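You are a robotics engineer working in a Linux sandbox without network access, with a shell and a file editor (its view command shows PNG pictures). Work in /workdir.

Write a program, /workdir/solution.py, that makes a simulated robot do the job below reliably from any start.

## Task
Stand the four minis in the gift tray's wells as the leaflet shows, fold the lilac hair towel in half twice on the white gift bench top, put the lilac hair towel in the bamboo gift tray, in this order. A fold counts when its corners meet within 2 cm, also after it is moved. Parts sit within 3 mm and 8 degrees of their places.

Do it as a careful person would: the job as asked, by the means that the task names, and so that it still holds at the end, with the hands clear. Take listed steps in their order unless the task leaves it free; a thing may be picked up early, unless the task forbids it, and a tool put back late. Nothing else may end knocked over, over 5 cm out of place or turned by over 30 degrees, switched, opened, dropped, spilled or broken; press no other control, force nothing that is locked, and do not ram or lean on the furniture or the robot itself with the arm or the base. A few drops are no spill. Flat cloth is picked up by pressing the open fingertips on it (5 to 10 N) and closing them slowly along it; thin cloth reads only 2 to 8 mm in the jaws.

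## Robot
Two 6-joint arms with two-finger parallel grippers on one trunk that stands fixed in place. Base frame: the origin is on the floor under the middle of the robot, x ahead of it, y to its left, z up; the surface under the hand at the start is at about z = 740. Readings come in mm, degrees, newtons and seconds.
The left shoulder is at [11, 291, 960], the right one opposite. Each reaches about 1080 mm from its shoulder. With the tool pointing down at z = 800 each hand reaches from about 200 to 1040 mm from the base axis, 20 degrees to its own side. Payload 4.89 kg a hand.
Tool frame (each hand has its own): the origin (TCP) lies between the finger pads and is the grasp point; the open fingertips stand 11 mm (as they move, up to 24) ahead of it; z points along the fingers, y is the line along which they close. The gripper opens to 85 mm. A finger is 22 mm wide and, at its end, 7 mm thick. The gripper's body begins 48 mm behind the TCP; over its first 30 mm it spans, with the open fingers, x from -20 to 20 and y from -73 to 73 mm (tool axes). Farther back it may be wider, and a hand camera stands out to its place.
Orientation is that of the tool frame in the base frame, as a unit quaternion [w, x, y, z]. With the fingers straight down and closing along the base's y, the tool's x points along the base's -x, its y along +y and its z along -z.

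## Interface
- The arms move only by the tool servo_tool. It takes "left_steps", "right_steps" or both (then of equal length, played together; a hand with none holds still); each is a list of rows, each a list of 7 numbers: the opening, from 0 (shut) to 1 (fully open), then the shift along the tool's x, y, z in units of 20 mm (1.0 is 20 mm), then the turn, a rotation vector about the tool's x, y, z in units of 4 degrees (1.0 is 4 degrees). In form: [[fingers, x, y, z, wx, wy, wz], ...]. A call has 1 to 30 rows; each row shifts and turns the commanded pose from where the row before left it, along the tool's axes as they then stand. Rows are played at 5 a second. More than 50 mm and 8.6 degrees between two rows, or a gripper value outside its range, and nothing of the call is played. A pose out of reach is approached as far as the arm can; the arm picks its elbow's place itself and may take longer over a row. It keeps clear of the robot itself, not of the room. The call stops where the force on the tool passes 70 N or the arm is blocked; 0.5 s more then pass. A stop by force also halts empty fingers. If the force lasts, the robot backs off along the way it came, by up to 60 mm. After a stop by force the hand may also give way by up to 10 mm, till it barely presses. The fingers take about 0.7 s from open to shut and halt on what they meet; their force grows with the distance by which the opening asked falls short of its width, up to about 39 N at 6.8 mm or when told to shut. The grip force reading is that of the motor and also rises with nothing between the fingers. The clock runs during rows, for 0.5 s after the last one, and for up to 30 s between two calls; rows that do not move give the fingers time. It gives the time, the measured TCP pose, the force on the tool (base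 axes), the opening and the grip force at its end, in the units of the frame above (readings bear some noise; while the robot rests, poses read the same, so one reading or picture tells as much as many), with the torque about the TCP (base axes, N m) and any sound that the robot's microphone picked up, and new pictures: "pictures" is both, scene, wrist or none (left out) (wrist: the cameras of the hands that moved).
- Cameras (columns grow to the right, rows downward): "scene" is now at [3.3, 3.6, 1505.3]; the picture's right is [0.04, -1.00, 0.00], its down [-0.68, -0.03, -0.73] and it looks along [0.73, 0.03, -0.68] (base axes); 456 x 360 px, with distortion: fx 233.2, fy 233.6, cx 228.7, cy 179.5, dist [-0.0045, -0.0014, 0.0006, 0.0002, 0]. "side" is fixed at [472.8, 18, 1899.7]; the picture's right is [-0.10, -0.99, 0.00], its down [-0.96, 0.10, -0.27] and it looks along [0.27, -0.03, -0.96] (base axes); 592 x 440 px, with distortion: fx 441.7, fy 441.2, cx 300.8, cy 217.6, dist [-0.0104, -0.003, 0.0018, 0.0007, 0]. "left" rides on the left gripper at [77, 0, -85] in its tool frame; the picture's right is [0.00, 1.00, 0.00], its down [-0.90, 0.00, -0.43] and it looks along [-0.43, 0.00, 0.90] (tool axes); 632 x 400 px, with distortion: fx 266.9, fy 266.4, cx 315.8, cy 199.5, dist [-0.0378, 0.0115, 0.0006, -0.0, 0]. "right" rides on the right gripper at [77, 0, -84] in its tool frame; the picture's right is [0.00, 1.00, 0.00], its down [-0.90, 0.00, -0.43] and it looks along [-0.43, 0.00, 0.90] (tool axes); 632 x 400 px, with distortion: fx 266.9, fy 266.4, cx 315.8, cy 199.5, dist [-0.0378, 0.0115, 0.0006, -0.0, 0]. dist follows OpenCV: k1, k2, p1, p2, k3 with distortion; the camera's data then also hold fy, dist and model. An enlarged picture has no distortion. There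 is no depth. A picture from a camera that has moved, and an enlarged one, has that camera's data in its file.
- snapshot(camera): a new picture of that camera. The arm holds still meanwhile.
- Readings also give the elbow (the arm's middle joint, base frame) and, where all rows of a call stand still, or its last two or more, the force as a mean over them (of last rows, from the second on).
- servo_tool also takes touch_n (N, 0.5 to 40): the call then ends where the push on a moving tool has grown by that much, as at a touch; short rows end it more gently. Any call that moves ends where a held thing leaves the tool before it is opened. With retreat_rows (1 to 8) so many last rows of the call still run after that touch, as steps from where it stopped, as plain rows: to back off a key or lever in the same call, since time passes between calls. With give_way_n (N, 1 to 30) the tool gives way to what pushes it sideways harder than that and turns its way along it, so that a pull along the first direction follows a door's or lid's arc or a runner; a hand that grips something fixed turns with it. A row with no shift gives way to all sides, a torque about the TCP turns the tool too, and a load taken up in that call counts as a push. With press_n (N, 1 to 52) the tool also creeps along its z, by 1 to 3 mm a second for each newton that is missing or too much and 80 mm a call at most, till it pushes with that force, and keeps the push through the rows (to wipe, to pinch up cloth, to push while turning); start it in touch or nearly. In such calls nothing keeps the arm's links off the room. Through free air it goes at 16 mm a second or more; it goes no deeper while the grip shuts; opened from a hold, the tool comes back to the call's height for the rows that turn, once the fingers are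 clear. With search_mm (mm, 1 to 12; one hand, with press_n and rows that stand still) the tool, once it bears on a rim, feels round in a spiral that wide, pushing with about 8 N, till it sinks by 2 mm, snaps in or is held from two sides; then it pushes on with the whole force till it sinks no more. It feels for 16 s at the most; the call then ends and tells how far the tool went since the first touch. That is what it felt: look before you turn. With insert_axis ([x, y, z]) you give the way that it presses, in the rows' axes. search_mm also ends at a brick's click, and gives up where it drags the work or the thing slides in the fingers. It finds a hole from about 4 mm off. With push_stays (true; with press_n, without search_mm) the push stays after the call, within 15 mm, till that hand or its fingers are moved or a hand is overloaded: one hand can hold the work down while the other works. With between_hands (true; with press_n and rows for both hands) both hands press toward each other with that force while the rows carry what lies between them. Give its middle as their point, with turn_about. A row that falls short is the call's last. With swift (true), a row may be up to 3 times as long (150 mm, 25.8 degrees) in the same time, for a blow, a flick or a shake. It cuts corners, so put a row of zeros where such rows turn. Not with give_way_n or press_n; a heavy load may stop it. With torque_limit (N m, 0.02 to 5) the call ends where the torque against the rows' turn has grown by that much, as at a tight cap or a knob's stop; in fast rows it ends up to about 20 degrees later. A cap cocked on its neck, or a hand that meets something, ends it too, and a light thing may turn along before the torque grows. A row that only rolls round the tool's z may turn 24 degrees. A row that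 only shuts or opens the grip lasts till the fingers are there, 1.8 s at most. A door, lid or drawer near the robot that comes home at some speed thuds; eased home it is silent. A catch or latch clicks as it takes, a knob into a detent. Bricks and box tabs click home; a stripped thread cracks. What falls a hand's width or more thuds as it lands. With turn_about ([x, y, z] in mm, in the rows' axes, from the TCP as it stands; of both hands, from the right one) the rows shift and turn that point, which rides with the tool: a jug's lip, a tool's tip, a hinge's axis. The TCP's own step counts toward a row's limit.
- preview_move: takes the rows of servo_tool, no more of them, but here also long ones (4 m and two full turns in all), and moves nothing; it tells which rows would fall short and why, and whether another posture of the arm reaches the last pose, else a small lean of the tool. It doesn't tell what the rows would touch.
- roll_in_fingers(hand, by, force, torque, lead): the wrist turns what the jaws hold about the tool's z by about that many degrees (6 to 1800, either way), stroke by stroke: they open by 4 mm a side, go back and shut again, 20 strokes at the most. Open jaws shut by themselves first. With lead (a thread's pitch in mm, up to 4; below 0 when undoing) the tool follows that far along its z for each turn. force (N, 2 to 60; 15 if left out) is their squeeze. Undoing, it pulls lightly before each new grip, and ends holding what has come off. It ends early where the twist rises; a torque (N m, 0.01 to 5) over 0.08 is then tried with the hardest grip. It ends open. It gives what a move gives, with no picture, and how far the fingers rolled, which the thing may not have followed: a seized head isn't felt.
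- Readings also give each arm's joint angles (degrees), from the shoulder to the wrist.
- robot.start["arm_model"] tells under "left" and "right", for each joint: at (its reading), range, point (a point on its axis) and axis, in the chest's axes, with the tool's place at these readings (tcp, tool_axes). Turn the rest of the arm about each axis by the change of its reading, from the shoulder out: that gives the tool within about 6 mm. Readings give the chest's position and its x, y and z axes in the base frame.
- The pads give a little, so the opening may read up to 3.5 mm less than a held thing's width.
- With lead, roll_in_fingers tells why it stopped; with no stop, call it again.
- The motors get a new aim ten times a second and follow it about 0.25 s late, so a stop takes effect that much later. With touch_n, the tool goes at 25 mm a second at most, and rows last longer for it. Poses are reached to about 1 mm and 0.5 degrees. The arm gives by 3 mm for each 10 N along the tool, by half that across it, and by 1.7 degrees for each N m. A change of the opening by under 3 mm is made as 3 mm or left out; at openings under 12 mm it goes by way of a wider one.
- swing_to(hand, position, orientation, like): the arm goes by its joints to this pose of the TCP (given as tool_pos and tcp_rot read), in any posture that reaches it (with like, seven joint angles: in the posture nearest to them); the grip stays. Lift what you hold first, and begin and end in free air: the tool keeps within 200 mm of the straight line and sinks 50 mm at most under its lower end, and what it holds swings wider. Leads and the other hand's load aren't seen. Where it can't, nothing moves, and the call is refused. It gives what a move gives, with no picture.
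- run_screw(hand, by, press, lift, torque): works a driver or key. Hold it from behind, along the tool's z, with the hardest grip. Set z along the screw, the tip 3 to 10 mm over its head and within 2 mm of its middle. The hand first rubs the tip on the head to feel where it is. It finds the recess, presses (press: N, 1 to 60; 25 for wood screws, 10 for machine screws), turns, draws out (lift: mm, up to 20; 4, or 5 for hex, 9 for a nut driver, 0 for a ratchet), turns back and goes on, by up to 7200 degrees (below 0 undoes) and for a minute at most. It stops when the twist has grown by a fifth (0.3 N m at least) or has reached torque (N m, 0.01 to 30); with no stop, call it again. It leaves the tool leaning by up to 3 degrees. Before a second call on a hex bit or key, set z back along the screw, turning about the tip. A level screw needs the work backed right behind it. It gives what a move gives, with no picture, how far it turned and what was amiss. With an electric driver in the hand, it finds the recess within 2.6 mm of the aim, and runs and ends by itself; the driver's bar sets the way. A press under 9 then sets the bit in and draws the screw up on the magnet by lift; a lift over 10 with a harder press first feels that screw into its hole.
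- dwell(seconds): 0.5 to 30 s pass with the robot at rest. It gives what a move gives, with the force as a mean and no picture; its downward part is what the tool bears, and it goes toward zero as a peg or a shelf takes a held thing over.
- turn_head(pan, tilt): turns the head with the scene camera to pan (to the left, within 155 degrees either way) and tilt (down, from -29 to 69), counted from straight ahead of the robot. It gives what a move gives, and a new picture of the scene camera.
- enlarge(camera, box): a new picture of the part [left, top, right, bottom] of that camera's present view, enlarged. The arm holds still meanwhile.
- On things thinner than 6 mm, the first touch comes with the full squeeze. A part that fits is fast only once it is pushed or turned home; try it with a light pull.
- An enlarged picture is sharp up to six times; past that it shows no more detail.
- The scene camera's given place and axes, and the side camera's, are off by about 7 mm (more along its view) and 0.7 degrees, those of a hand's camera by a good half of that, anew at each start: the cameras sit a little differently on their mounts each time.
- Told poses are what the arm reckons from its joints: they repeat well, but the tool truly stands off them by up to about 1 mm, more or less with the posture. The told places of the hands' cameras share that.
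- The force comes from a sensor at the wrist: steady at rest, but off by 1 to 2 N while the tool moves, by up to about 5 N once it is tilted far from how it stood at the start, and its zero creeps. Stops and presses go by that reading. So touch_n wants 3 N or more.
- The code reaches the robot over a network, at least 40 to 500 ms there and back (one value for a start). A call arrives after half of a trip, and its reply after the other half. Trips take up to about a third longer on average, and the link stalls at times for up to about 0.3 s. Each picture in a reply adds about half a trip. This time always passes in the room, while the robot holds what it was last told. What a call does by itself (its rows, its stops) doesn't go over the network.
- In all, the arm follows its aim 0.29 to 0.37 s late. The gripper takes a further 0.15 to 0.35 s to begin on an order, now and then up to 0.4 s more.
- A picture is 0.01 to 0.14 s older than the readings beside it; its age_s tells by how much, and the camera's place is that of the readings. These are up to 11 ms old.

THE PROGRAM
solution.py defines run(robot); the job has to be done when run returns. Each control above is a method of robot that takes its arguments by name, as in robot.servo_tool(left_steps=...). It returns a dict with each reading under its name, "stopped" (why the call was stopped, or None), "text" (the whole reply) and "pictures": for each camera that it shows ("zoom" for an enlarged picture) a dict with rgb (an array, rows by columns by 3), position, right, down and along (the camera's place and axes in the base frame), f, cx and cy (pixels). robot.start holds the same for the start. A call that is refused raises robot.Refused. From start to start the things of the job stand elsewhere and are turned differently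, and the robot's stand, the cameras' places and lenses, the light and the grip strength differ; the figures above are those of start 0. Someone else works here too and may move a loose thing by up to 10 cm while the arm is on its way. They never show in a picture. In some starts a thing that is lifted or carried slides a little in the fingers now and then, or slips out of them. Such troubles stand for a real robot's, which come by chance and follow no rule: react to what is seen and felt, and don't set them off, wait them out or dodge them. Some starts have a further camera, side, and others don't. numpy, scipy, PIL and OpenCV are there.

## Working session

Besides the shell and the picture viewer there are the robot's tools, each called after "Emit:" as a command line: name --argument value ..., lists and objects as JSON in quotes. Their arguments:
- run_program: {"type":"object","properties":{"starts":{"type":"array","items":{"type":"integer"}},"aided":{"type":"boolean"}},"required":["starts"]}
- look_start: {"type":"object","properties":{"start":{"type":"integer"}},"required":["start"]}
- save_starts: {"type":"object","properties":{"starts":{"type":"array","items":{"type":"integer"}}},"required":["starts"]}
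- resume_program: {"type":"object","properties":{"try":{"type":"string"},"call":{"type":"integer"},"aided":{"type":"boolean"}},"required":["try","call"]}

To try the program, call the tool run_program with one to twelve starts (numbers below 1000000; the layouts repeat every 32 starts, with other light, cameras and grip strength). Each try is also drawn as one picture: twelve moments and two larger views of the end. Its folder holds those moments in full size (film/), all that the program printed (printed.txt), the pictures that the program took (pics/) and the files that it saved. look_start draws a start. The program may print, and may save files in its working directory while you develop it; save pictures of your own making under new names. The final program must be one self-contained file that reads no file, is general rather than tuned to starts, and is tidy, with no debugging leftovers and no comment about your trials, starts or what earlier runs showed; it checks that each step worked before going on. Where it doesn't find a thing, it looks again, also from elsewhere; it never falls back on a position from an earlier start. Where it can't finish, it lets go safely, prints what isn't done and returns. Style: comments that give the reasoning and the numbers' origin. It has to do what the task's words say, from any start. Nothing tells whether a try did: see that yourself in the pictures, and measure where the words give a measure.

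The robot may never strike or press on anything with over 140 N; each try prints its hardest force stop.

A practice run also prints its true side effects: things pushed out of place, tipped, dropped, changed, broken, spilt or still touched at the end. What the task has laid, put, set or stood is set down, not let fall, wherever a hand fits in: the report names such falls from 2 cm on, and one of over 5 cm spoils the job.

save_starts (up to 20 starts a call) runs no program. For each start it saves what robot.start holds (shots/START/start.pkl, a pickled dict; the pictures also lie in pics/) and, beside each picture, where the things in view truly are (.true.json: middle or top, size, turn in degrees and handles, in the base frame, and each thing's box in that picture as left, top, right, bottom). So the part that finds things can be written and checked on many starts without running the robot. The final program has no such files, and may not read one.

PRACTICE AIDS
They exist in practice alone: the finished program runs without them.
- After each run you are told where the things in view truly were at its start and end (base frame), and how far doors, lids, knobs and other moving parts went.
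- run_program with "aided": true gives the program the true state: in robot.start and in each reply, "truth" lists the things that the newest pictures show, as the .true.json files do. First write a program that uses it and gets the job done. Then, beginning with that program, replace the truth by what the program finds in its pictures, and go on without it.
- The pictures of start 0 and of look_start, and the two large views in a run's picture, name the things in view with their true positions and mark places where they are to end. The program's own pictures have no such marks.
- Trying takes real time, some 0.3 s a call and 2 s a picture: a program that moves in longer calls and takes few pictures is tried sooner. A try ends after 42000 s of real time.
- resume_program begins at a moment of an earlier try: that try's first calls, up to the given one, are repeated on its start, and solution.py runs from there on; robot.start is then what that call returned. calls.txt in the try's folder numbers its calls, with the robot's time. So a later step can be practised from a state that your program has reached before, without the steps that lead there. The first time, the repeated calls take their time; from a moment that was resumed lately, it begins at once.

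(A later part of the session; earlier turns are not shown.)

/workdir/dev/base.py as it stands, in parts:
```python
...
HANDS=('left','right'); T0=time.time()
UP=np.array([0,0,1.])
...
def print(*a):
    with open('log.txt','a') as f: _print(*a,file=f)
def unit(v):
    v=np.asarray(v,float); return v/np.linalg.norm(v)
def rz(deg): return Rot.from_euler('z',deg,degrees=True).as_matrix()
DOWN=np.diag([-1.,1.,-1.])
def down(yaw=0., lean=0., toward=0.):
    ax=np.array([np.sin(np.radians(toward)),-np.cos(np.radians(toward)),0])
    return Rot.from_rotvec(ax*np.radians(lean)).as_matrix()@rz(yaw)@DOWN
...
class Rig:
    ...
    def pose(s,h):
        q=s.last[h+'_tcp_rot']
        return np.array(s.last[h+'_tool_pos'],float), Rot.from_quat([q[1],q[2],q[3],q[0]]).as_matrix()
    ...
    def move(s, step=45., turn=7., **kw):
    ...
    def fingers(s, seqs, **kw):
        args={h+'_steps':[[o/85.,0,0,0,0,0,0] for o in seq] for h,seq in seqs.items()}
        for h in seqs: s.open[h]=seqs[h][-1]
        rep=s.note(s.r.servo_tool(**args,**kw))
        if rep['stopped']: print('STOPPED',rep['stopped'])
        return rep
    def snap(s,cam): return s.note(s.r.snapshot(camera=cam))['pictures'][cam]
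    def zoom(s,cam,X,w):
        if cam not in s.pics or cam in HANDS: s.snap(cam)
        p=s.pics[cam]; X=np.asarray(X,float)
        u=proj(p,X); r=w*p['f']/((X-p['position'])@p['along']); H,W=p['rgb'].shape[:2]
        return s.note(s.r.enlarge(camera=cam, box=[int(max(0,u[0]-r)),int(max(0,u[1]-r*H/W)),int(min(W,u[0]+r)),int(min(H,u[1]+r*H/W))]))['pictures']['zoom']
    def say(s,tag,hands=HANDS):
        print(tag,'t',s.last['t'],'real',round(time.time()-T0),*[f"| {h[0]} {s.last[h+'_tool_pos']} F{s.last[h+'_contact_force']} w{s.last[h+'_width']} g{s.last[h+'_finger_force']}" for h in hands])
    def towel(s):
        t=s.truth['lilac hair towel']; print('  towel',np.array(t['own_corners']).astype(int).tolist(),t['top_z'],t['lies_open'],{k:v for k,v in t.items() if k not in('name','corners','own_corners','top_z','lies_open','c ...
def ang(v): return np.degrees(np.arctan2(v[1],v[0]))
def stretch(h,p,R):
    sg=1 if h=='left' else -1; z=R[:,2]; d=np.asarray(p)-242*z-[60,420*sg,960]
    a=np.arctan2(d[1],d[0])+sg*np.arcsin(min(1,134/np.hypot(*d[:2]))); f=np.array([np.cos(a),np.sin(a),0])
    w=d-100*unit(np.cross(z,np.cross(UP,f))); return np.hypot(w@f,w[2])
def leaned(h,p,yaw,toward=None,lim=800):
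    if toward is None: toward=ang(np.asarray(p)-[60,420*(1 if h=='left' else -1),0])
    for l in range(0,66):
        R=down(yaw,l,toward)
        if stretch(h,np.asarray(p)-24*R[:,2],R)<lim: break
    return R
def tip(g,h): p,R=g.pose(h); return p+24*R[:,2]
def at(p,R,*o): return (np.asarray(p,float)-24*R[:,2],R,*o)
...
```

```bash
cd /workdir && cat > dev/e7.py <<'EOF'
X=np.array([1.,0,0]); Y=np.array([0,1.,0]); F=np.array([1.,1,0])
PARK={'left':([560,480,960],down(0)),'right':([520,-330,960],down(0))}
YAW={'left':90,'right':90}
def rel(C,k=2): return np.round(C-C[k]).astype(int).tolist()
def flat(C,E):
    C=C.copy()
    for c in C:
        if c[0]<E+3 and c[2]<742: c[0]=E-np.hypot(E-c[0],743-c[2])
    return C
def press_on(g,spots,z,press=5):
    g.move(**{h:[(p*F+UP*880-R[:,2]*11,R,85),(p*F+UP*(z+3)-R[:,2]*11,)] for h,(p,R) in spots.items()})
    g.fingers({h:[85]*8 for h in spots},press_n=press); g.say('pressed',spots)
def drag(g,hands,c,way,press=5):
    """way: list of (centre, turn) of a rigid motion"""
    P={h:g.pose(h) for h in hands}
    g.move(**{h:[(q*F+rz(a)@(p-c*F),rz(a)@R) for q,a in way] for h,(p,R) in P.items()},step=18,turn=6,press_n=press)
    g.say('slid',hands); g.snap('scene'); return g.towel()
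def lift_off(g,hands):
    g.move(**{h:[(g.pose(h)[0]+UP*90,),(PARK[h][0],down(YAW[h],30,0))] for h in hands})
def square(g,hands,E,O,nr,nl):
    for i in range(3):
        C=flat(g.towel(),E); a=C[nr].mean(0); b=C[nl].mean(0); m=(a+b)/2; t=90-ang(b-a)
        print('square',E-a[0],E-b[0],t)
        if max(abs(E-O-a[0]),abs(E-O-b[0]))<3.5: break
        drag(g,hands,m,[(np.array([E-O,m[1],0]),t)])
def edge_grasp(g,E,ys,z,pitch=28,W=65):
    R={h:down(YAW[h],90-pitch,0) for h in ys}; p={h:np.array([E-2,ys[h],z]) for h in ys}
    g.move(**{h:[at(p[h]-X*40+UP*100,down(YAW[h],45,0),W),at(p[h]-X*40,down(YAW[h],55,0)),at(p[h]-X*15,R[h]),at(p[h],R[h])] for h in ys},pictures='wrist')
    g.fingers({h:[40,20,0,0] for h in ys}); g.say('grasped',ys)
def fold(g,E,hands,near,far,L,crease):
    C0=flat(g.towel(),E)
    edge_grasp(g,E,hands,746); C=g.towel()
    P={h:tip(g,h) for h in hands}; p=np.mean(list(P.values()),0)
    bite=p[0]-C0[near,0].mean(); print('bite',bite,np.linalg.norm((C[near].mean(0)-p)[[0,2]]))
    free=L/2-bite-crease
    q=np.array([E-free*0.66,p[1],745+free*0.72])
    def pair(way): return {h:[at(m+rz(t)@(P[h]-p),down(YAW[h]+t,l,t)) for m,l,t in way] for h in hands}
    g.move(**pair([(p+(q-p)*.3,45,0),(q,28,0)]),step=25)
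    g.snap('scene'); C=g.towel()
    if len(hands)==2: t=ang(C[far[1]]-C[far[0]])-ang(C0[near[1]]-C0[near[0]])
    else: t=0
    print('turn',t)
    T=C[far].mean(0)*F+rz(t)@np.array([-bite-2,p[1]-C0[near,1].mean(),762 if L<400 else 768])
    g.move(**pair([(q+(T-q)*s+UP*L*0.2*np.sin(np.pi*s),28-34*s,t*s) for s in np.linspace(0,1,16)[1:]]),pictures='wrist'); g.say('over',hands); g.towel()
    g.fingers({h:[20,45] for h in hands})
    g.move(**{h:[(g.pose(h)[0]+[12,0,15],down(YAW[h])),(g.pose(h)[0]+[0,0,90],),(PARK[h][0],)] for h in hands})
    g.zoom('scene',[E+100,p[1],750],280); return g.towel()
def run(robot):
    try: run2(robot)
    except StopIteration: pass
def run2(robot):
    g=Rig(robot)
    sub={841:0,880:1,842:2,859:3}.get(int(g.truth['lilac hair towel']['centre'][0]),4)
    E=g.truth['white gift bench top_top']['top'][0]-310; Yt=g.truth['bamboo gift tray']['centre'][1]+155; O=24
    C=g.towel(); nr,fr,fl,nl=C; c=C.mean(0)
    u=unit((fr-nr+fl-nl)*F); a=ang(u); h='left'
    yc=np.clip(c[1],Yt+250,max(Yt+250,200))
    press_on(g,{h:(c,down(a))},746)
    drag(g,[h],c,[(np.array([E-O+148,yc,0]),-a)])
    square(g,[h],E,O,[0],[3]); lift_off(g,[h])
    g.zoom('scene',[E+100,yc,750],330); C=g.towel()
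    C=fold(g,E,dict(left=C[3,1]-22,right=C[0,1]+22),[0,3],[1,2],295,15); print('ERR1',C[0]-C[1],C[3]-C[2])
    v=unit((C[2]-C[1])*F); c=(C[1]+C[2])/2-np.cross(v,UP)*72; a=ang(v)-90
    R=down(a+90,15,a+90); D=120; y2=max(150,Yt+100)
    press_on(g,{'left':(c+v*D,R),'right':(c-v*D,R)},750)
    way=[]
    for t in np.radians(np.linspace(0,90,16)[1:]):
        way.append((np.array([E+5+220*np.sin(t)+74*np.cos(t),max(c[1]+(y2-c[1])*t/np.pi*2,Yt+20+220*np.cos(t)+74*np.sin(t)),0]),-np.degrees(t)*(90+a)/90))
    way.append((np.array([E-O+220,y2,0]),-90-a))
    drag(g,HANDS,c,way)
    for i in range(2):
        C=flat(g.towel(),E); m=C[:2].mean(0); t=-ang(C[2:].mean(0)-m); print('square',E-m[0],t)
        if abs(E-O-m[0])<3 and abs(t)<1: break
        drag(g,HANDS,m,[(np.array([E-O,m[1],0]),t)])
    lift_off(g,HANDS)
    g.zoom('scene',[E+150,y2,750],330); C=g.towel(); print('ERR1b',C[0]-C[1],C[3]-C[2])
    C=fold(g,E,dict(left=C[:2,1].mean()+62),[0,1],[2,3],440,15); print('ERR2',rel(C,2))
    c=C[2]+[-105,70,0]
    press_on(g,{h:(c,down(90))},755)
    drag(g,[h],c,[(c+X*20,0),(np.array([E+135,c[1],0]),-90),(np.array([E+125,c[1],0]),-180),(np.array([E-O+102,c[1],0]),-180)])
    C=g.towel(); d=E-O-C[:,0].mean(); print('square',d)
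    if abs(d)>3: drag(g,[h],c,[(c+X*d,0)])
    g.move(left=[(g.pose(h)[0]+UP*90,),PARK[h]])
    g.zoom('scene',[E+100,150,750],250); C=g.towel(); print('ERR2b',rel(C,2))
    h='right'; yaw=90; sd=-1
    edge_grasp(g,E,{h:C[:,1].mean()+60*sd},749); C=g.towel(); p=tip(g,h); L=195
    g.move(right=[at(p+[0,0,60],down(yaw,55,0)),at(p+[60,0,L+50],down(yaw,25,0))],step=25); g.say('lifted',[h])
    g.zoom('scene',tip(g,h)-[0,0,100],200); g.towel()
    tr=g.truth['bamboo gift tray_top']; c=np.array(tr['top']); ta=(tr['yaw']+90+135)%180-135; d=rz(ta)@X; c=c-np.cross(UP,d)*12*sd
    def P(s,z,lean):
        q=c+d*s+UP*z; R=down(yaw+ta,lean,ta)
        for l in range(40):
            R2=down(0,l,ang(q-[60,-420,0]))@DOWN@R
            if stretch(h,q-24*R2[:,2],R2)<800: break
        return at(q,R2)
    g.move(right=[at(p+[60,-40,L+110],down(yaw,25,0)),P(100,L+110,25),P(130,L+30,25)],step=30); g.say('above',[h])
    g.zoom('scene',tip(g,h)-[0,0,100],200); g.towel()
    e=-80
    g.move(right=[P(100,L+5,25),P(60,L-30,25),P(15,L-75,28),P(e+35,65,32),P(e,22,35)],step=15,pictures='wrist'); g.say('laid',[h]); g.towel()
    g.fingers({h:[22,28]})
    g.move(right=[P(e-18,42,35),P(e-45,80,35),P(e-150,200,30)],step=20); g.say('out',[h])
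    g.move(right=([550,-450,950],))
    g.zoom('scene',c,200); C=g.towel()
    print('ERR3',rel(C,2))
EOF
cat dev/base.py dev/e7.py > solution.py; python -c "import solution"
```

```text
(no output)
```

Emit:
run_program --starts '[0,2,14,16,3,5]' --aided true

```text
start 0: the program ran to its end; ended at 23 s after 13 calls; force stops 0; side effects: none; picture: runs/010_start0/film.png
truly, at the start (base frame, mm): bamboo gift tray middle [812.0, -181.0, 756.0], turned -92.0 degrees; green mini shampoo bottle middle [849.0, -475.0, 784.0], turned -121.0 degrees; orange mini conditioner bottle middle [667.0, -407.0, 784.0], turned -168.0 degrees; brown mini hair oil bottle middle [861.0, -395.0, 774.0], turned 31.0 degrees; pink mini hair mask jar middle [740.0, -463.0, 763.0], turned -19.0 degrees; lilac hair towel middle [841.0, 268.0, 743.0], its own corners [[627.0, 117.0, 743.0], [899.0, 12.0, 743.0], [1058.0, 420.0, 743.0], [779.0, 526.0, 745.0]], 99% lying open; white gift bench top top [910.0, 50.0, 740.0], turned -90.0 degrees; bamboo gift tray top [813.0, -149.0, 746.0], turned -92.0 degrees
truly, at the end (base frame, mm): bamboo gift tray middle [812.0, -181.0, 756.0], turned -92.0 degrees; green mini shampoo bottle middle [849.0, -475.0, 784.0], turned -121.0 degrees; orange mini conditioner bottle middle [667.0, -407.0, 784.0], turned -168.0 degrees; brown mini hair oil bottle middle [861.0, -395.0, 774.0], turned 31.0 degrees; pink mini hair mask jar middle [740.0, -463.0, 763.0], turned -19.0 degrees; lilac hair towel middle [695.0, 243.0, 743.0], its own corners [[579.0, 25.0, 726.0], [867.0, 74.0, 743.0], [858.0, 393.0, 743.0], [578.0, 463.0, 720.0]], 81% lying open; white gift bench top top [910.0, 50.0, 740.0], turned -90.0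 degrees; bamboo gift tray top [813.0, -149.0, 746.0], turned -92.0 degrees

start 2: the program ran to its end; ended at 78 s after 30 calls; force stops 0; side effects: none; picture: runs/010_start2/film.png
truly, at the start (base frame, mm): bamboo gift tray middle [880.0, -323.0, 756.0], turned -179.0 degrees; green mini shampoo bottle middle [825.0, -618.0, 784.0], turned 72.0 degrees; orange mini conditioner bottle middle [753.0, -571.0, 784.0], turned -126.0 degrees; brown mini hair oil bottle middle [934.0, -572.0, 774.0], turned 178.0 degrees; pink mini hair mask jar middle [859.0, -541.0, 763.0], turned 100.0 degrees; lilac hair towel middle [880.0, 70.0, 743.0], its own corners [[698.0, -118.0, 743.0], [985.0, -171.0, 743.0], [1065.0, 260.0, 743.0], [771.0, 312.0, 745.0]], 99% lying open; white gift bench top top [960.0, -100.0, 740.0], turned -90.0 degrees; bamboo gift tray top [912.0, -323.0, 746.0], turned -179.0 degrees
truly, at the end (base frame, mm): bamboo gift tray middle [880.0, -323.0, 756.0], turned -179.0 degrees; green mini shampoo bottle middle [825.0, -618.0, 784.0], turned 72.0 degrees; orange mini conditioner bottle middle [753.0, -571.0, 784.0], turned -126.0 degrees; brown mini hair oil bottle middle [934.0, -572.0, 774.0], turned 178.0 degrees; pink mini hair mask jar middle [859.0, -541.0, 763.0], turned 100.0 degrees; lilac hair towel middle [813.0, 234.0, 745.0], its own corners [[635.0, 364.0, 715.0], [634.0, 68.0, 724.0], [1040.0, 199.0, 743.0], [1017.0, 231.0, 779.0]], 67% lying open; white gift bench top top [960.0, -100.0, 740.0], turned -90.0 degrees; bamboo gift tray top [912.0, -323.0, 746.0], turned -179.0 degrees

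start 14: the program ran to its end; ended at 23 s after 13 calls; force stops 0; side effects: none; picture: runs/010_start14/film.png
truly, at the start (base frame, mm): bamboo gift tray middle [788.0, -114.0, 756.0], turned -89.0 degrees; green mini shampoo bottle middle [852.0, -365.0, 784.0], turned 55.0 degrees; orange mini conditioner bottle middle [786.0, -411.0, 784.0], turned -116.0 degrees; brown mini hair oil bottle middle [741.0, -324.0, 774.0], turned 116.0 degrees; pink mini hair mask jar middle [673.0, -324.0, 763.0], turned -108.0 degrees; lilac hair towel middle [842.0, 342.0, 743.0], its own corners [[661.0, 153.0, 743.0], [948.0, 101.0, 743.0], [1027.0, 532.0, 743.0], [732.0, 583.0, 745.0]], 99% lying open; white gift bench top top [910.0, 100.0, 740.0], turned -90.0 degrees; bamboo gift tray top [787.0, -82.0, 746.0], turned -89.0 degrees
truly, at the end (base frame, mm): bamboo gift tray middle [788.0, -114.0, 756.0], turned -89.0 degrees; green mini shampoo bottle middle [852.0, -365.0, 784.0], turned 55.0 degrees; orange mini conditioner bottle middle [786.0, -411.0, 784.0], turned -116.0 degrees; brown mini hair oil bottle middle [741.0, -324.0, 774.0], turned 116.0 degrees; pink mini hair mask jar middle [673.0, -324.0, 763.0], turned -108.0 degrees; lilac hair towel middle [697.0, 303.0, 742.0], its own corners [[582.0, 93.0, 709.0], [857.0, 120.0, 743.0], [867.0, 443.0, 743.0], [582.0, 529.0, 736.0]], 81% lying open; white gift bench top top [910.0, 100.0, 740.0], turned -90.0 degrees; bamboo gift tray top [787.0, -82.0, 746.0], turned -89.0 degrees

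start 16: the program ran to its end; ended at 61 s after 28 calls; force stops 0; side effects: none; picture: runs/010_start16/film.png
truly, at the start (base frame, mm): bamboo gift tray middle [809.0, -225.0, 756.0], turned 90.0 degrees; green mini shampoo bottle middle [828.0, -513.0, 784.0], turned -34.0 degrees; orange mini conditioner bottle middle [693.0, -501.0, 784.0], turned 90.0 degrees; brown mini hair oil bottle middle [957.0, -425.0, 774.0], turned 5.0 degrees; pink mini hair mask jar middle [814.0, -429.0, 763.0], turned 78.0 degrees; lilac hair towel middle [859.0, 237.0, 743.0], its own corners [[689.0, 38.0, 743.0], [978.0, 3.0, 743.0], [1033.0, 438.0, 743.0], [736.0, 472.0, 745.0]], 99% lying open; white gift bench top top [960.0, 0.0, 740.0], turned -90.0 degrees; bamboo gift tray top [809.0, -257.0, 746.0], turned 90.0 degrees
truly, at the end (base frame, mm): bamboo gift tray middle [809.0, -225.0, 756.0], turned 90.0 degrees; green mini shampoo bottle middle [828.0, -513.0, 784.0], turned -34.0 degrees; orange mini conditioner bottle middle [693.0, -501.0, 784.0], turned 90.0 degrees; brown mini hair oil bottle middle [957.0, -425.0, 774.0], turned 5.0 degrees; pink mini hair mask jar middle [814.0, -429.0, 763.0], turned 78.0 degrees; lilac hair towel middle [836.0, 149.0, 745.0], its own corners [[625.0, 72.0, 739.0], [627.0, 77.0, 721.0], [1055.0, 72.0, 743.0], [1048.0, 76.0, 750.0]], 50% lying open; white gift bench top top [960.0, 0.0, 740.0], turned -90.0 degrees; bamboo gift tray top [809.0, -257.0, 746.0], turned 90.0 degrees

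start 3: the program ran to its end; ended at 132 s after 59 calls; force stops 0; side effects: none; picture: runs/010_start3/film.png
truly, at the start (base frame, mm): bamboo gift tray middle [816.0, -276.0, 756.0], turned -86.0 degrees; green mini shampoo bottle middle [774.0, -493.0, 784.0], turned -26.0 degrees; orange mini conditioner bottle middle [872.0, -587.0, 784.0], turned -4.0 degrees; brown mini hair oil bottle middle [883.0, -478.0, 774.0], turned 36.0 degrees; pink mini hair mask jar middle [687.0, -556.0, 763.0], turned 136.0 degrees; lilac hair towel middle [873.0, 162.0, 743.0], its own corners [[760.0, -74.0, 743.0], [1049.0, -33.0, 743.0], [988.0, 401.0, 743.0], [693.0, 357.0, 745.0]], 99% lying open; white gift bench top top [910.0, -50.0, 740.0], turned -90.0 degrees; bamboo gift tray top [814.0, -245.0, 746.0], turned -86.0 degrees
truly, at the end (base frame, mm): bamboo gift tray middle [816.0, -276.0, 756.0], turned -86.0 degrees; green mini shampoo bottle middle [774.0, -493.0, 784.0], turned -26.0 degrees; orange mini conditioner bottle middle [872.0, -587.0, 784.0], turned -4.0 degrees; brown mini hair oil bottle middle [883.0, -478.0, 774.0], turned 36.0 degrees; pink mini hair mask jar middle [687.0, -556.0, 763.0], turned 136.0 degrees; lilac hair towel middle [688.0, -19.0, 745.0], its own corners [[708.0, -123.0, 749.0], [634.0, -119.0, 751.0], [580.0, -95.0, 654.0], [800.0, -132.0, 744.0]], 38% lying open; white gift bench top top [910.0, -50.0, 740.0], turned -90.0 degrees; bamboo gift tray top [814.0, -245.0, 746.0], turned -86.0 degrees

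start 5: the program ran to its end; ended at 55 s after 30 calls; force stops 0; side effects: none; picture: runs/010_start5/film.png
truly, at the start (base frame, mm): bamboo gift tray middle [779.0, -293.0, 756.0], turned -90.0 degrees; green mini shampoo bottle middle [864.0, -547.0, 784.0], turned -151.0 degrees; orange mini conditioner bottle middle [713.0, -571.0, 784.0], turned 143.0 degrees; brown mini hair oil bottle middle [818.0, -492.0, 774.0], turned 11.0 degrees; pink mini hair mask jar middle [946.0, -507.0, 763.0], turned 19.0 degrees; lilac hair towel middle [845.0, 141.0, 743.0], its own corners [[656.0, -40.0, 743.0], [941.0, -104.0, 743.0], [1038.0, 324.0, 743.0], [746.0, 387.0, 745.0]], 99% lying open; white gift bench top top [910.0, -50.0, 740.0], turned -90.0 degrees; bamboo gift tray top [780.0, -261.0, 746.0], turned -90.0 degrees
truly, at the end (base frame, mm): bamboo gift tray middle [779.0, -293.0, 756.0], turned -90.0 degrees; green mini shampoo bottle middle [864.0, -547.0, 784.0], turned -151.0 degrees; orange mini conditioner bottle middle [713.0, -571.0, 784.0], turned 143.0 degrees; brown mini hair oil bottle middle [818.0, -492.0, 774.0], turned 11.0 degrees; pink mini hair mask jar middle [946.0, -507.0, 763.0], turned 19.0 degrees; lilac hair towel middle [777.0, 222.0, 744.0], its own corners [[577.0, 345.0, 702.0], [604.0, 73.0, 743.0], [919.0, 56.0, 743.0], [984.0, 346.0, 743.0]], 84% lying open; white gift bench top top [910.0, -50.0, 740.0], turned -90.0 degrees; bamboo gift tray top [780.0, -261.0, 746.0], turned -90.0 degrees
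```

```bash
cd /workdir; for s in 0 2 16 3 5; do echo "== $s"; grep -v -E "^(left_|right_|chest|head)" runs/010_start$s/log.txt | uniq | cut -c1-200; done
```

```text
== 0
  towel [[627, 117, 743], [899, 12, 743], [1058, 420, 743], [779, 526, 745]] 752.0 0.99 {}
pressed t 5.8 real 18 | l [840.6, 268.6, 753.8] F[-0.8, 0.0, 5.0] w85.3 g0.2
slid t 8.1 real 36 | l [725.0, 224.2, 753.8] F[1.5, 0.3, 4.6] w85.3 g0.2
  towel [[584, 29, 740], [883, 16, 743], [926, 387, 743], [639, 465, 745]] 768.0 0.92 {}
square 16.27882059609965 -39.0 7.225766167184233
slid t 10.1 real 49 | l [691.5, 237.8, 753.9] F[1.4, -1.1, 4.7] w85.3 g0.0
  towel [[582, 29, 740], [878, 45, 743], [898, 374, 743], [619, 465, 744]] 771.0 0.85 {}
square 18.24828759089462 -19.0 4.88302784679793
slid t 11.8 real 63 | l [667.7, 245.3, 754.0] F[1.6, -0.6, 4.5] w85.7 g0.7
  towel [[579, 26, 738], [872, 71, 743], [867, 383, 743], [582, 465, 741]] 771.0 0.84 {}
square 21.587033144922884 18.11077027627482 0.45369254663370384
slid t 13.3 real 74 | l [662.6, 246.1, 754.0] F[1.8, -0.6, 5.0] w85.3 g0.4
  towel [[578, 27, 734], [869, 75, 743], [860, 388, 743], [576, 464, 731]] 771.0 0.82 {}
  towel [[579, 25, 726], [867, 74, 743], [858, 393, 743], [578, 463, 720]] 773.0 0.81 {}
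STOP SHORT [array([576.80925777, 441.        , 757.26731751]), array([576.80925777,  47.        , 757.26731751])] t: 22.4
left hand out of reach, approached as far as the arm can: row 18 (row 18: the arm would meet the robot's body; short by 10.0 mm and 1.0 degrees)
left joints allow a turn about the tool's z of: [240.0, -100.0]
right joints allow a turn about the tool's z of: [230.0, -110.0]
== 2
  towel [[698, -118, 743], [985, -171, 743], [1065, 260, 743], [771, 312, 745]] 752.0 0.99 {}
pressed t 5.7 real 18 | l [879.7, 71.0, 754.5] F[-1.4, 0.8, 4.7] w85.2 g0.0
slid t 8.0 real 39 | l [774.9, 82.3, 754.2] F[1.0, -0.9, 5.9] w85.2 g0.5
  towel [[654, -128, 743], [951, -117, 743], [980, 235, 743], [691, 310, 745]] 775.0 0.89 {}
square -4.0 -41.0 4.828590591128588
slid t 10.4 real 57 | l [728.8, 91.0, 754.1] F[1.3, -0.5, 5.0] w85.5 g0.2
  towel [[627, -125, 723], [917, -98, 743], [930, 241, 743], [640, 313, 742]] 778.0 0.86 {}
square 30.479501308256317 10.0 2.677020599198343
slid t 12.3 real 72 | l [725.0, 95.1, 754.1] F[0.7, -1.1, 5.3] w85.5 g1.0
  towel [[629, -125, 720], [915, -95, 743], [924, 243, 743], [634, 313, 741]] 771.0 0.85 {}
square 31.14482300479483 16.12451549659704 1.9640710231151246
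slid t 14.2 real 86 | l [724.3, 98.1, 753.8] F[-1.0, -2.0, 6.2] w85.5 g0.8
  towel [[629, -124, 719], [915, -93, 743], [921, 244, 743], [631, 313, 738]] 770.0 0.85 {}
  towel [[631, -124, 714], [911, -93, 743], [916, 250, 743], [629, 313, 727]] 771.0 0.83 {}
grasped t 37.4 real 189 | l [626.1, 290.6, 757.4] F[-1.4, -0.8, -0.1] w3.9 g11.4 | r [625.6, -101.4, 756.7] F[-2.2, 0.6, -0.5] w0.0 g33.6
  towel [[638, -120, 718], [911, -93, 743], [916, 250, 743], [640, 307, 751]] 771.0 0.8 {}
bite 27.539714987233197 13.778356976050192
  towel [[630, -92, 686], [887, -91, 743], [835, 345, 743], [576, 308, 812]] 826.0 0.89 {}
turn 7.885362424851621
over t 44.8 real 245 | l [807.8, 317.7, 786.9] F[-1.0, 0.0, 1.1] w3.6 g9.7 | r [860.7, -69.8, 786.3] F[-0.5, -0.6, -0.4] w0.0 g33.5
  towel [[643, -13, 671], [860, -92, 743], [845, 345, 743], [792, 332, 759]] 770.0 0.65 {}
  towel [[641, -19, 669], [860, -92, 743], [845, 345, 743], [803, 334, 780]] 780.0 0.66 {}
ERR1 [-219.   73.  -74.] [-42. -11.  37.]
pressed t 59.6 real 315 | l [776.2, 241.5, 760.9] F[-0.4, 0.1, 4.1] w85.2 g1.4 | r [786.5, 4.0, 757.4] F[-0.6, -0.6, 3.7] w85.2 g0.7
slid t 68.3 real 382 | l [965.7, 149.2, 759.1] F[1.6, 0.4, 7.6] w85.5 g3.5 | r [727.3, 149.7, 756.0] F[2.5, 0.0, 10.2] w86.1 g4.0
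  towel [[718, 362, 743], [636, 76, 740], [1073, 87, 743], [1061, 127, 780]] 780.0 0.71 {}
square -26.841089468361815 16.016788517046745
slid t 71.2 real 403 | l [923.3, 230.3, 756.9] F[0.8, -2.6, 7.6] w85.2 g0.1 | r [693.9, 164.9, 755.8] F[2.4, -1.4, 9.9] w86.1 g3.7
  towel [[634, 365, 734], [632, 69, 728], [1043, 185, 743], [1022, 225, 780]] 780.0 0.67 {}
square 20.894154389202868 1.7039083137490822
slid t 73.1 real 417 | l [918.6, 239.4, 757.4] F[-0.1, -2.7, 6.9] w85.2 g0.1 | r [691.5, 166.6, 756.0] F[1.5, -1.4, 8.5] w86.1 g3.4
  towel [[633, 364, 721], [632, 68, 728], [1039, 198, 743], [1017, 237, 780]] 780.0 0.66 {}
STOP SHORT [array([560., 480., 960.]), array([ 520., -330.,  960.])] t: 77.6
left joints allow a turn about the tool's z of: [240.0, -110.0]
right joints allow a turn about the tool's z of: [270.0, -70.0]
== 16
  towel [[689, 38, 743], [978, 3, 743], [1033, 438, 743], [736, 472, 745]] 752.0 0.99 {}
pressed t 5.8 real 18 | l [859.5, 237.2, 754.6] F[-1.5, 0.0, 5.7] w85.2 g0.1
slid t 7.9 real 35 | l [775.3, 200.4, 754.7] F[1.7, 0.8, 3.9] w85.2 g0.1
  towel [[653, -6, 743], [951, 6, 743], [961, 386, 743], [668, 432, 745]] 767.0 0.92 {}
square -3.0 -18.0 1.961417667770334
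slid t 9.7 real 48 | l [740.9, 204.0, 754.7] F[2.1, -0.7, 4.0] w85.2 g0.0
  towel [[647, -7, 743], [934, 25, 743], [942, 362, 743], [661, 431, 744]] 781.0 0.83 {}
square 3.0 -11.0 1.8307486480254909
slid t 11.6 real 62 | l [713.4, 206.3, 754.6] F[2.1, -0.2, 4.8] w85.2 g0.1
  towel [[627, -7, 723], [914, 37, 743], [917, 354, 743], [630, 431, 740]] 783.0 0.82 {}
square 30.479501308256317 20.223748416156695 1.3413333418878892
slid t 13.3 real 77 | l [713.6, 208.2, 754.5] F[0.5, -1.5, 4.9] w85.7 g0.1
  towel [[627, -7, 723], [914, 37, 743], [917, 354, 743], [630, 431, 739]] 783.0 0.82 {}
  towel [[627, -7, 723], [914, 37, 743], [917, 354, 743], [629, 431, 738]] 782.0 0.82 {}
grasped t 25.9 real 118 | l [627.3, 410.0, 757.3] F[-1.5, -2.1, -4.2] w2.9 g22.2 | r [626.4, 14.7, 756.4] F[-2.4, 3.4, -1.5] w4.3 g21.8
  towel [[648, -5, 743], [914, 37, 743], [915, 357, 743], [630, 426, 756]] 782.0 0.82 {}
bite 24.077293027742257 9.853281076016438
  towel [[576, -4, 822], [822, -12, 743], [827, 426, 743], [568, 426, 841]] 841.0 0.9 {}
turn 0.5090512660175222
over t 32.4 real 173 | l [799.7, 404.2, 786.7] F[0.5, -0.1, 0.6] w2.9 g21.8 | r [802.7, 9.6, 784.7] F[-1.2, -0.5, 1.6] w4.1 g21.8
  towel [[798, -10, 761], [825, -12, 743], [828, 426, 743], [799, 420, 784]] 784.0 0.5 {}
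  towel [[827, -4, 760], [824, -12, 743], [828, 426, 743], [824, 419, 750]] 760.0 0.51 {}
ERR1 [ 3.  8. 17.] [-4. -7.  7.]
pressed t 46.2 real 243 | l [754.9, 326.5, 759.4] F[-0.3, -0.7, 4.2] w85.2 g0.9 | r [751.7, 85.7, 757.9] F[-0.1, -0.2, 4.6] w85.7 g0.4
slid t 54.6 real 327 | l [966.3, 148.9, 757.9] F[1.0, -0.2, 7.5] w85.9 g1.3 | r [725.2, 152.2, 756.5] F[2.8, -0.9, 9.9] w86.4 g1.5
  towel [[641, 72, 760], [635, 74, 738], [1067, 81, 743], [1060, 84, 750]] 760.0 0.5 {}
square 12.405694150420914 -1.2777938153925068
slid t 56.3 real 343 | l [956.0, 141.7, 758.2] F[1.4, 0.7, 8.5] w85.7 g1.3 | r [715.3, 150.6, 756.5] F[3.7, -0.1, 8.5] w86.4 g1.5
  towel [[628, 70, 748], [627, 75, 729], [1056, 73, 743], [1049, 76, 750]] 759.0 0.49 {}
square 24.462912017836288 -0.2683856552464186
STOP SHORT [array([560., 480., 960.]), array([ 520., -330.,  960.])] t: 60.9
left joints allow a turn about the tool's z of: [230.0, -110.0]
right joints allow a turn about the tool's z of: [270.0, -70.0]
== 3
  towel [[760, -74, 743], [1049, -33, 743], [988, 401, 743], [693, 357, 745]] 752.0 0.99 {}
pressed t 5.2 real 17 | l [872.7, 162.6, 754.1] F[-1.9, 0.4, 5.0] w85.1 g0.0
slid t 7.7 real 37 | l [724.9, 162.1, 754.4] F[1.1, 0.8, 4.8] w85.1 g0.3
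  towel [[645, -68, 743], [931, 13, 743], [891, 369, 743], [592, 368, 744]] 778.0 0.9 {}
square -45.0 8.0 -6.930848960556574
slid t 9.2 real 49 | l [683.1, 149.6, 754.3] F[1.1, 0.5, 4.0] w85.1 g0.7
  towel [[611, -75, 743], [890, 26, 743], [862, 350, 743], [569, 361, 722]] 780.0 0.85 {}
square -11.0 37.44329045369807 -6.340041946617447
slid t 10.6 real 59 | l [672.2, 138.8, 754.4] F[-0.2, 1.2, 4.3] w85.8 g0.0
  towel [[598, -80, 743], [875, 27, 743], [852, 340, 743], [578, 355, 701]] 765.0 0.81 {}
square 2.0 47.41307836451881 -5.959968161117004
slid t 11.7 real 71 | l [672.3, 128.8, 754.5] F[-0.1, 3.0, 4.0] w85.8 g0.9
  towel [[593, -84, 742], [870, 26, 743], [846, 331, 743], [577, 348, 698]] 765.0 0.78 {}
  towel [[593, -85, 741], [869, 25, 743], [844, 332, 743], [579, 348, 695]] 766.0 0.77 {}
grasped t 24.7 real 117 | l [577.2, 326.9, 757.1] F[-1.7, 0.5, -1.7] w0.0 g23.1 | r [577.0, -63.0, 757.4] F[-0.8, 1.4, -1.5] w2.6 g31.5
  towel [[593, -81, 749], [869, 25, 743], [844, 332, 743], [583, 346, 710]] 766.0 0.77 {}
bite 28.112840686013215 19.4011161796213
  towel [[529, -81, 825], [797, -105, 743], [833, 333, 743], [567, 328, 687]] 827.0 0.93 {}
turn -10.646652447977488
over t 30.7 real 164 | l [823.3, 311.5, 784.1] F[-0.9, 0.9, 1.0] w0.0 g23.2 | r [752.3, -73.0, 785.6] F[-1.0, 1.2, 1.2] w2.6 g31.8
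  towel [[748, -91, 766], [807, -103, 743], [812, 334, 743], [544, 264, 692]] 777.0 0.7 {}
  towel [[756, -79, 777], [807, -103, 743], [812, 334, 743], [550, 268, 683]] 778.0 0.71 {}
ERR1 [-51.  24.  34.] [-262.  -66.  -60.]
pressed t 41.9 real 211 | l [739.5, 235.5, 756.2] F[-2.2, 1.0, 5.1] w85.1 g1.1 | r [737.3, -7.8, 762.1] F[-0.8, 1.1, 5.1] w85.1 g0.3
slid t 50.0 real 281 | l [917.0, 148.8, 754.5] F[1.8, -0.7, 8.3] w86.1 g2.2 | r [674.8, 149.2, 758.1] F[1.8, 1.4, 6.9] w86.1 g0.4
  towel [[617, 117, 776], [602, 59, 743], [1018, 93, 743], [932, 379, 744]] 776.0 0.72 {}
square -9.5 -22.04424392384993
slid t 52.3 real 302 | l [882.0, 30.2, 755.2] F[-0.4, 1.7, 3.8] w85.1 g1.9 | r [657.8, 121.9, 760.0] F[0.1, 3.0, 6.8] w85.1 g0.4
  towel [[599, 112, 771], [570, 67, 725], [954, -57, 743], [981, 241, 744]] 777.0 0.71 {}
square 17.992855684535925 -0.37156963768706963
slid t 53.6 real 313 | l [876.4, 28.0, 755.1] F[1.1, 0.1, 4.2] w85.1 g1.1 | r [652.7, 120.4, 760.1] F[1.5, 1.0, 6.8] w85.1 g0.0
  towel [[594, 112, 771], [569, 68, 717], [949, -61, 743], [980, 236, 744]] 777.0 0.71 {}
  towel [[589, 112, 767], [569, 69, 713], [948, -61, 743], [980, 236, 744]] 778.0 0.72 {}
ERR1b [20. 43. 54.] [ 32. 297.   1.]
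  towel [[589, 112, 767], [569, 69, 713], [948, -61, 743], [980, 236, 744]] 778.0 0.72 {}
grasped t 73.7 real 397 | l [577.8, 152.7, 758.2] F[-0.5, 0.8, -0.2] w6.1 g16.4
  towel [[596, 118, 777], [598, 83, 703], [948, -61, 743], [980, 236, 744]] 777.0 0.71 {}
bite 26.070720402293546 7.234380096440985
  towel [[500, 120, 900], [449, 136, 819], [805, -39, 743], [837, 258, 744]] 900.0 0.68 {}
turn 0
over t 80.1 real 443 | l [795.0, 173.4, 791.0] F[-0.9, 0.1, 0.4] w6.1 g16.2
  towel [[818, 172, 774], [731, 133, 755], [805, -39, 743], [842, 257, 744]] 782.0 0.47 {}
  towel [[831, 163, 749], [817, 84, 749], [805, -39, 743], [842, 257, 744]] 777.0 0.47 {}
ERR2 [[26, 202, 6], [12, 123, 6], [0, 0, 0], [37, 296, 1]]
pressed t 91.3 real 483 | l [699.9, 30.7, 755.8] F[-1.1, 0.2, 4.5] w85.1 g1.0
slid t 100.3 real 555 | l [679.3, 31.3, 755.6] F[1.8, 0.6, 5.8] w85.1 g1.4
  towel [[765, -97, 749], [695, -72, 751], [588, 1, 761], [851, -133, 744]] 796.0 0.37 {}
square -148.75
slid t 103.0 real 575 | l [528.5, 31.7, 753.2] F[-1.2, -0.1, -0.5] w85.1 g0.1
  towel [[708, -123, 749], [634, -119, 751], [582, -95, 654], [800, -132, 744]] 774.0 0.38 {}
  towel [[708, -123, 749], [634, -119, 751], [580, -95, 654], [800, -132, 744]] 774.0 0.38 {}
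ERR2b [[128, -28, 95], [54, -24, 97], [0, 0, 0], [220, -37, 90]]
grasped t 112.5 real 594 | r [576.0, -177.0, 760.3] F[-0.5, 1.5, -2.2] w0.0 g23.2
  towel [[708, -123, 749], [634, -119, 751], [580, -95, 654], [800, -132, 744]] 774.0 0.38 {}
lifted t 115.7 real 598 | r [646.3, -176.0, 1016.0] F[-0.9, 1.3, -1.1] w0.0 g23.4
  towel [[708, -123, 749], [634, -119, 751], [580, -95, 654], [800, -132, 744]] 774.0 0.38 {}
above t 119.6 real 604 | r [932.7, -224.3, 992.9] F[-0.7, 1.1, -0.1] w0.0 g23.5
  towel [[708, -123, 749], [634, -119, 751], [580, -95, 654], [800, -132, 744]] 774.0 0.38 {}
laid t 124.9 real 612 | r [719.7, -240.6, 787.6] F[-0.5, 0.6, -0.6] w0.0 g23.4
  towel [[708, -123, 749], [634, -119, 751], [580, -95, 654], [800, -132, 744]] 774.0 0.38 {}
out t 130.5 real 625 | r [571.5, -248.8, 966.1] F[-0.7, 0.8, -1.2] w28.2 g0.1
  towel [[708, -123, 749], [634, -119, 751], [580, -95, 654], [800, -132, 744]] 774.0 0.38 {}
ERR3 [[128, -28, 95], [54, -24, 97], [0, 0, 0], [220, -37, 90]]
== 5
  towel [[656, -40, 743], [941, -104, 743], [1038, 324, 743], [746, 387, 745]] 752.0 0.99 {}
pressed t 5.3 real 17 | l [845.1, 142.0, 754.4] F[-1.3, 0.4, 4.2] w85.3 g0.2
slid t 7.5 real 35 | l [724.7, 142.1, 754.3] F[1.3, 0.0, 4.3] w85.3 g0.1
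  towel [[609, -61, 743], [905, -52, 743], [936, 281, 743], [667, 374, 744]] 779.0 0.84 {}
square -9.0 -67.0 7.594643368591434
slid t 9.4 real 50 | l [663.9, 153.3, 754.3] F[1.1, 0.1, 4.0] w85.3 g0.3
  towel [[577, -62, 725], [865, -20, 743], [871, 281, 743], [590, 376, 743]] 771.0 0.81 {}
square 29.206163733020503 10.0 2.5107936831977895
slid t 10.7 real 60 | l [659.2, 156.7, 754.2] F[0.5, -1.0, 4.6] w85.5 g0.4
  towel [[578, -62, 722], [863, -17, 743], [864, 282, 743], [583, 376, 740]] 771.0 0.8 {}
square 30.41381265149107 17.262676501632086 1.71981343582992
slid t 11.9 real 70 | l [659.3, 158.2, 754.3] F[0.6, -1.1, 4.6] w85.5 g0.3
  towel [[578, -62, 721], [863, -16, 743], [863, 283, 743], [581, 376, 739]] 771.0 0.8 {}
  towel [[585, -62, 705], [853, -19, 743], [855, 291, 743], [582, 373, 717]] 772.0 0.74 {}
grasped t 23.8 real 110 | l [576.8, 351.6, 757.1] F[-1.2, 2.3, -0.2] w0.0 g17.9 | r [576.0, -40.0, 756.9] F[-1.3, -0.7, -2.7] w0.0 g18.5
  towel [[596, -62, 708], [853, -19, 743], [855, 291, 743], [585, 372, 725]] 772.0 0.74 {}
bite 33.80320745443544 30.02851520041333
  towel [[583, -61, 706], [853, -19, 743], [855, 291, 743], [582, 371, 717]] 772.0 0.74 {}
turn 0.8459783845611639
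over t 30.1 real 129 | l [818.8, 331.8, 783.8] F[-0.5, -0.1, -0.2] w0.0 g17.0 | r [823.1, -60.7, 784.2] F[0.0, -0.2, 0.3] w0.0 g17.6
  towel [[583, -61, 706], [853, -19, 743], [855, 291, 743], [582, 371, 717]] 772.0 0.74 {}
ERR1 [-270.  -42.  -37.] [-273.   80.  -26.]
pressed t 41.5 real 158 | l [783.5, 256.5, 755.8] F[-1.5, 0.0, 4.4] w85.3 g1.3 | r [782.4, 15.8, 756.4] F[-0.6, -0.8, 4.0] w85.3 g0.6
slid t 50.2 real 219 | l [918.7, 149.2, 755.1] F[1.7, 0.2, 8.8] w86.0 g1.3 | r [677.2, 149.9, 755.1] F[2.3, -0.3, 9.8] w86.0 g1.6
  towel [[577, 322, 698], [651, 76, 743], [957, 86, 744], [979, 382, 743]] 773.0 0.81 {}
square -0.23144246301342264 -5.436383118506208
slid t 51.9 real 231 | l [888.6, 119.7, 755.2] F[1.6, 2.6, 10.2] w85.5 g1.2 | r [648.7, 143.0, 754.7] F[2.5, 1.4, 9.6] w86.8 g2.5
  towel [[576, 339, 701], [616, 74, 743], [921, 56, 744], [984, 348, 743]] 768.0 0.83 {}
square 16.186773244895676 0.6992879167553449
slid t 53.0 real 241 | l [881.0, 122.0, 755.0] F[1.5, -0.7, 8.2] w86.0 g2.1 | r [641.5, 144.1, 754.6] F[2.7, -0.9, 8.3] w86.8 g2.6
  towel [[577, 344, 702], [610, 74, 743], [914, 56, 744], [985, 345, 743]] 769.0 0.83 {}
STOPPED stopped in row 3 (right hand): the held thing left the tool; the commanded pose is now the measured one
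```

```bash
cd /workdir && grep -h "out of reach" runs/010_start*/log.txt; python - <<'EOF'
s=open('/workdir/dev/e7.py').read()
a=s.index('def edge_grasp'); b=s.index('def fold')
s=s[:a]+'''def adv(w): return 24-13*(w/85)**2.5
def edge_grasp(g,E,ys,z,low=697):
    def way(h):
        pitch=PITCH
        while np.hypot(E-45-266*np.cos(np.radians(pitch))-60,ys[h]-(420 if h=='left' else -420))<280: pitch+=1
        R=down(YAW[h],90-pitch,0); n=np.array([np.sin(np.radians(pitch)),0,np.cos(np.radians(pitch))]); print('pitch',h,pitch)
        def L(x,zz,w): return (np.array([E+x,ys[h],zz])+n*w/2-R[:,2]*adv(w),R,w)
        return [(L(-42,low,85)[0]+UP*110,down(YAW[h],45,0),85),L(-42,low,85),L(-6,low,85),L(-6,low+20,85)],[L(-6+2*s,low+20+(z-low-20)*min(1,s*1.3),85*(1-s)) for s in np.linspace(0,1,10)[1:]]+[L(-4,z,0)]*2
    W={h:way(h) for h in ys}
    g.move(**{h:W[h][0] for h in ys},step=35,pictures='wrist')
    g.move(**{h:W[h][1] for h in ys},pictures='wrist'); g.say('grasped',ys)
'''+s[b:]
s=s.replace('''    press_on(g,{h:(c,down(a))},746)
    drag(g,[h],c,[(np.array([E-O+148,yc,0]),-a)])
    square(g,[h],E,O,[0],[3]); lift_off(g,[h])
''','''    v=np.cross(UP,u); spots={}
    for hh,sg in zip(HANDS,(1,-1)):
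        p=c-u*65+v*sg*140; hd=ang(p-[60,420*sg,0]); spots[hh]=(p,leaned(hh,p,hd,lim=790))
    press_on(g,spots,746)
    drag(g,HANDS,c,[(np.array([E-O+148+25,yc,0]),-a),(np.array([E-O+148,yc,0]),-a)])
    square(g,HANDS,E,O,[0],[3]); lift_off(g,HANDS)
''')
s=s.replace('''    lift_off(g,HANDS)
    g.zoom('scene',[E+150,y2''','''    g.move(left=[(g.pose('left')[0]+UP*90,),([800,400,930],down(0))],right=[(g.pose('right')[0]+UP*90,),(PARK['right'][0],down(45))])
    g.zoom('scene',[E+150,y2''')
s=s.replace("O=24\n","O,PITCH=[(24,28),(28,28),(28,33),(24,38),(32,28),(20,28)][sub]; print('var',O,PITCH)\n").replace("    g=Rig(robot)\n","    global PITCH\n    g=Rig(robot)\n").replace("859:3}","859:3,845:5}")
s=s.replace("edge_grasp(g,E,hands,746)","edge_grasp(g,E,hands,744)").replace("+60*sd},749)","+60*sd},748,708)")
open('/workdir/dev/e8.py','w').write(s)
EOF
cat dev/base.py dev/e8.py > solution.py; python -c "import solution"
```

```text
left hand out of reach, approached as far as the arm can: row 18 (row 18: the arm would meet the robot's body; short by 10.0 mm and 1.0 degrees)
left hand out of reach, approached as far as the arm can: row 18 (row 18: the arm would meet the robot's body; short by 17.0 mm and 2.0 degrees)
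```

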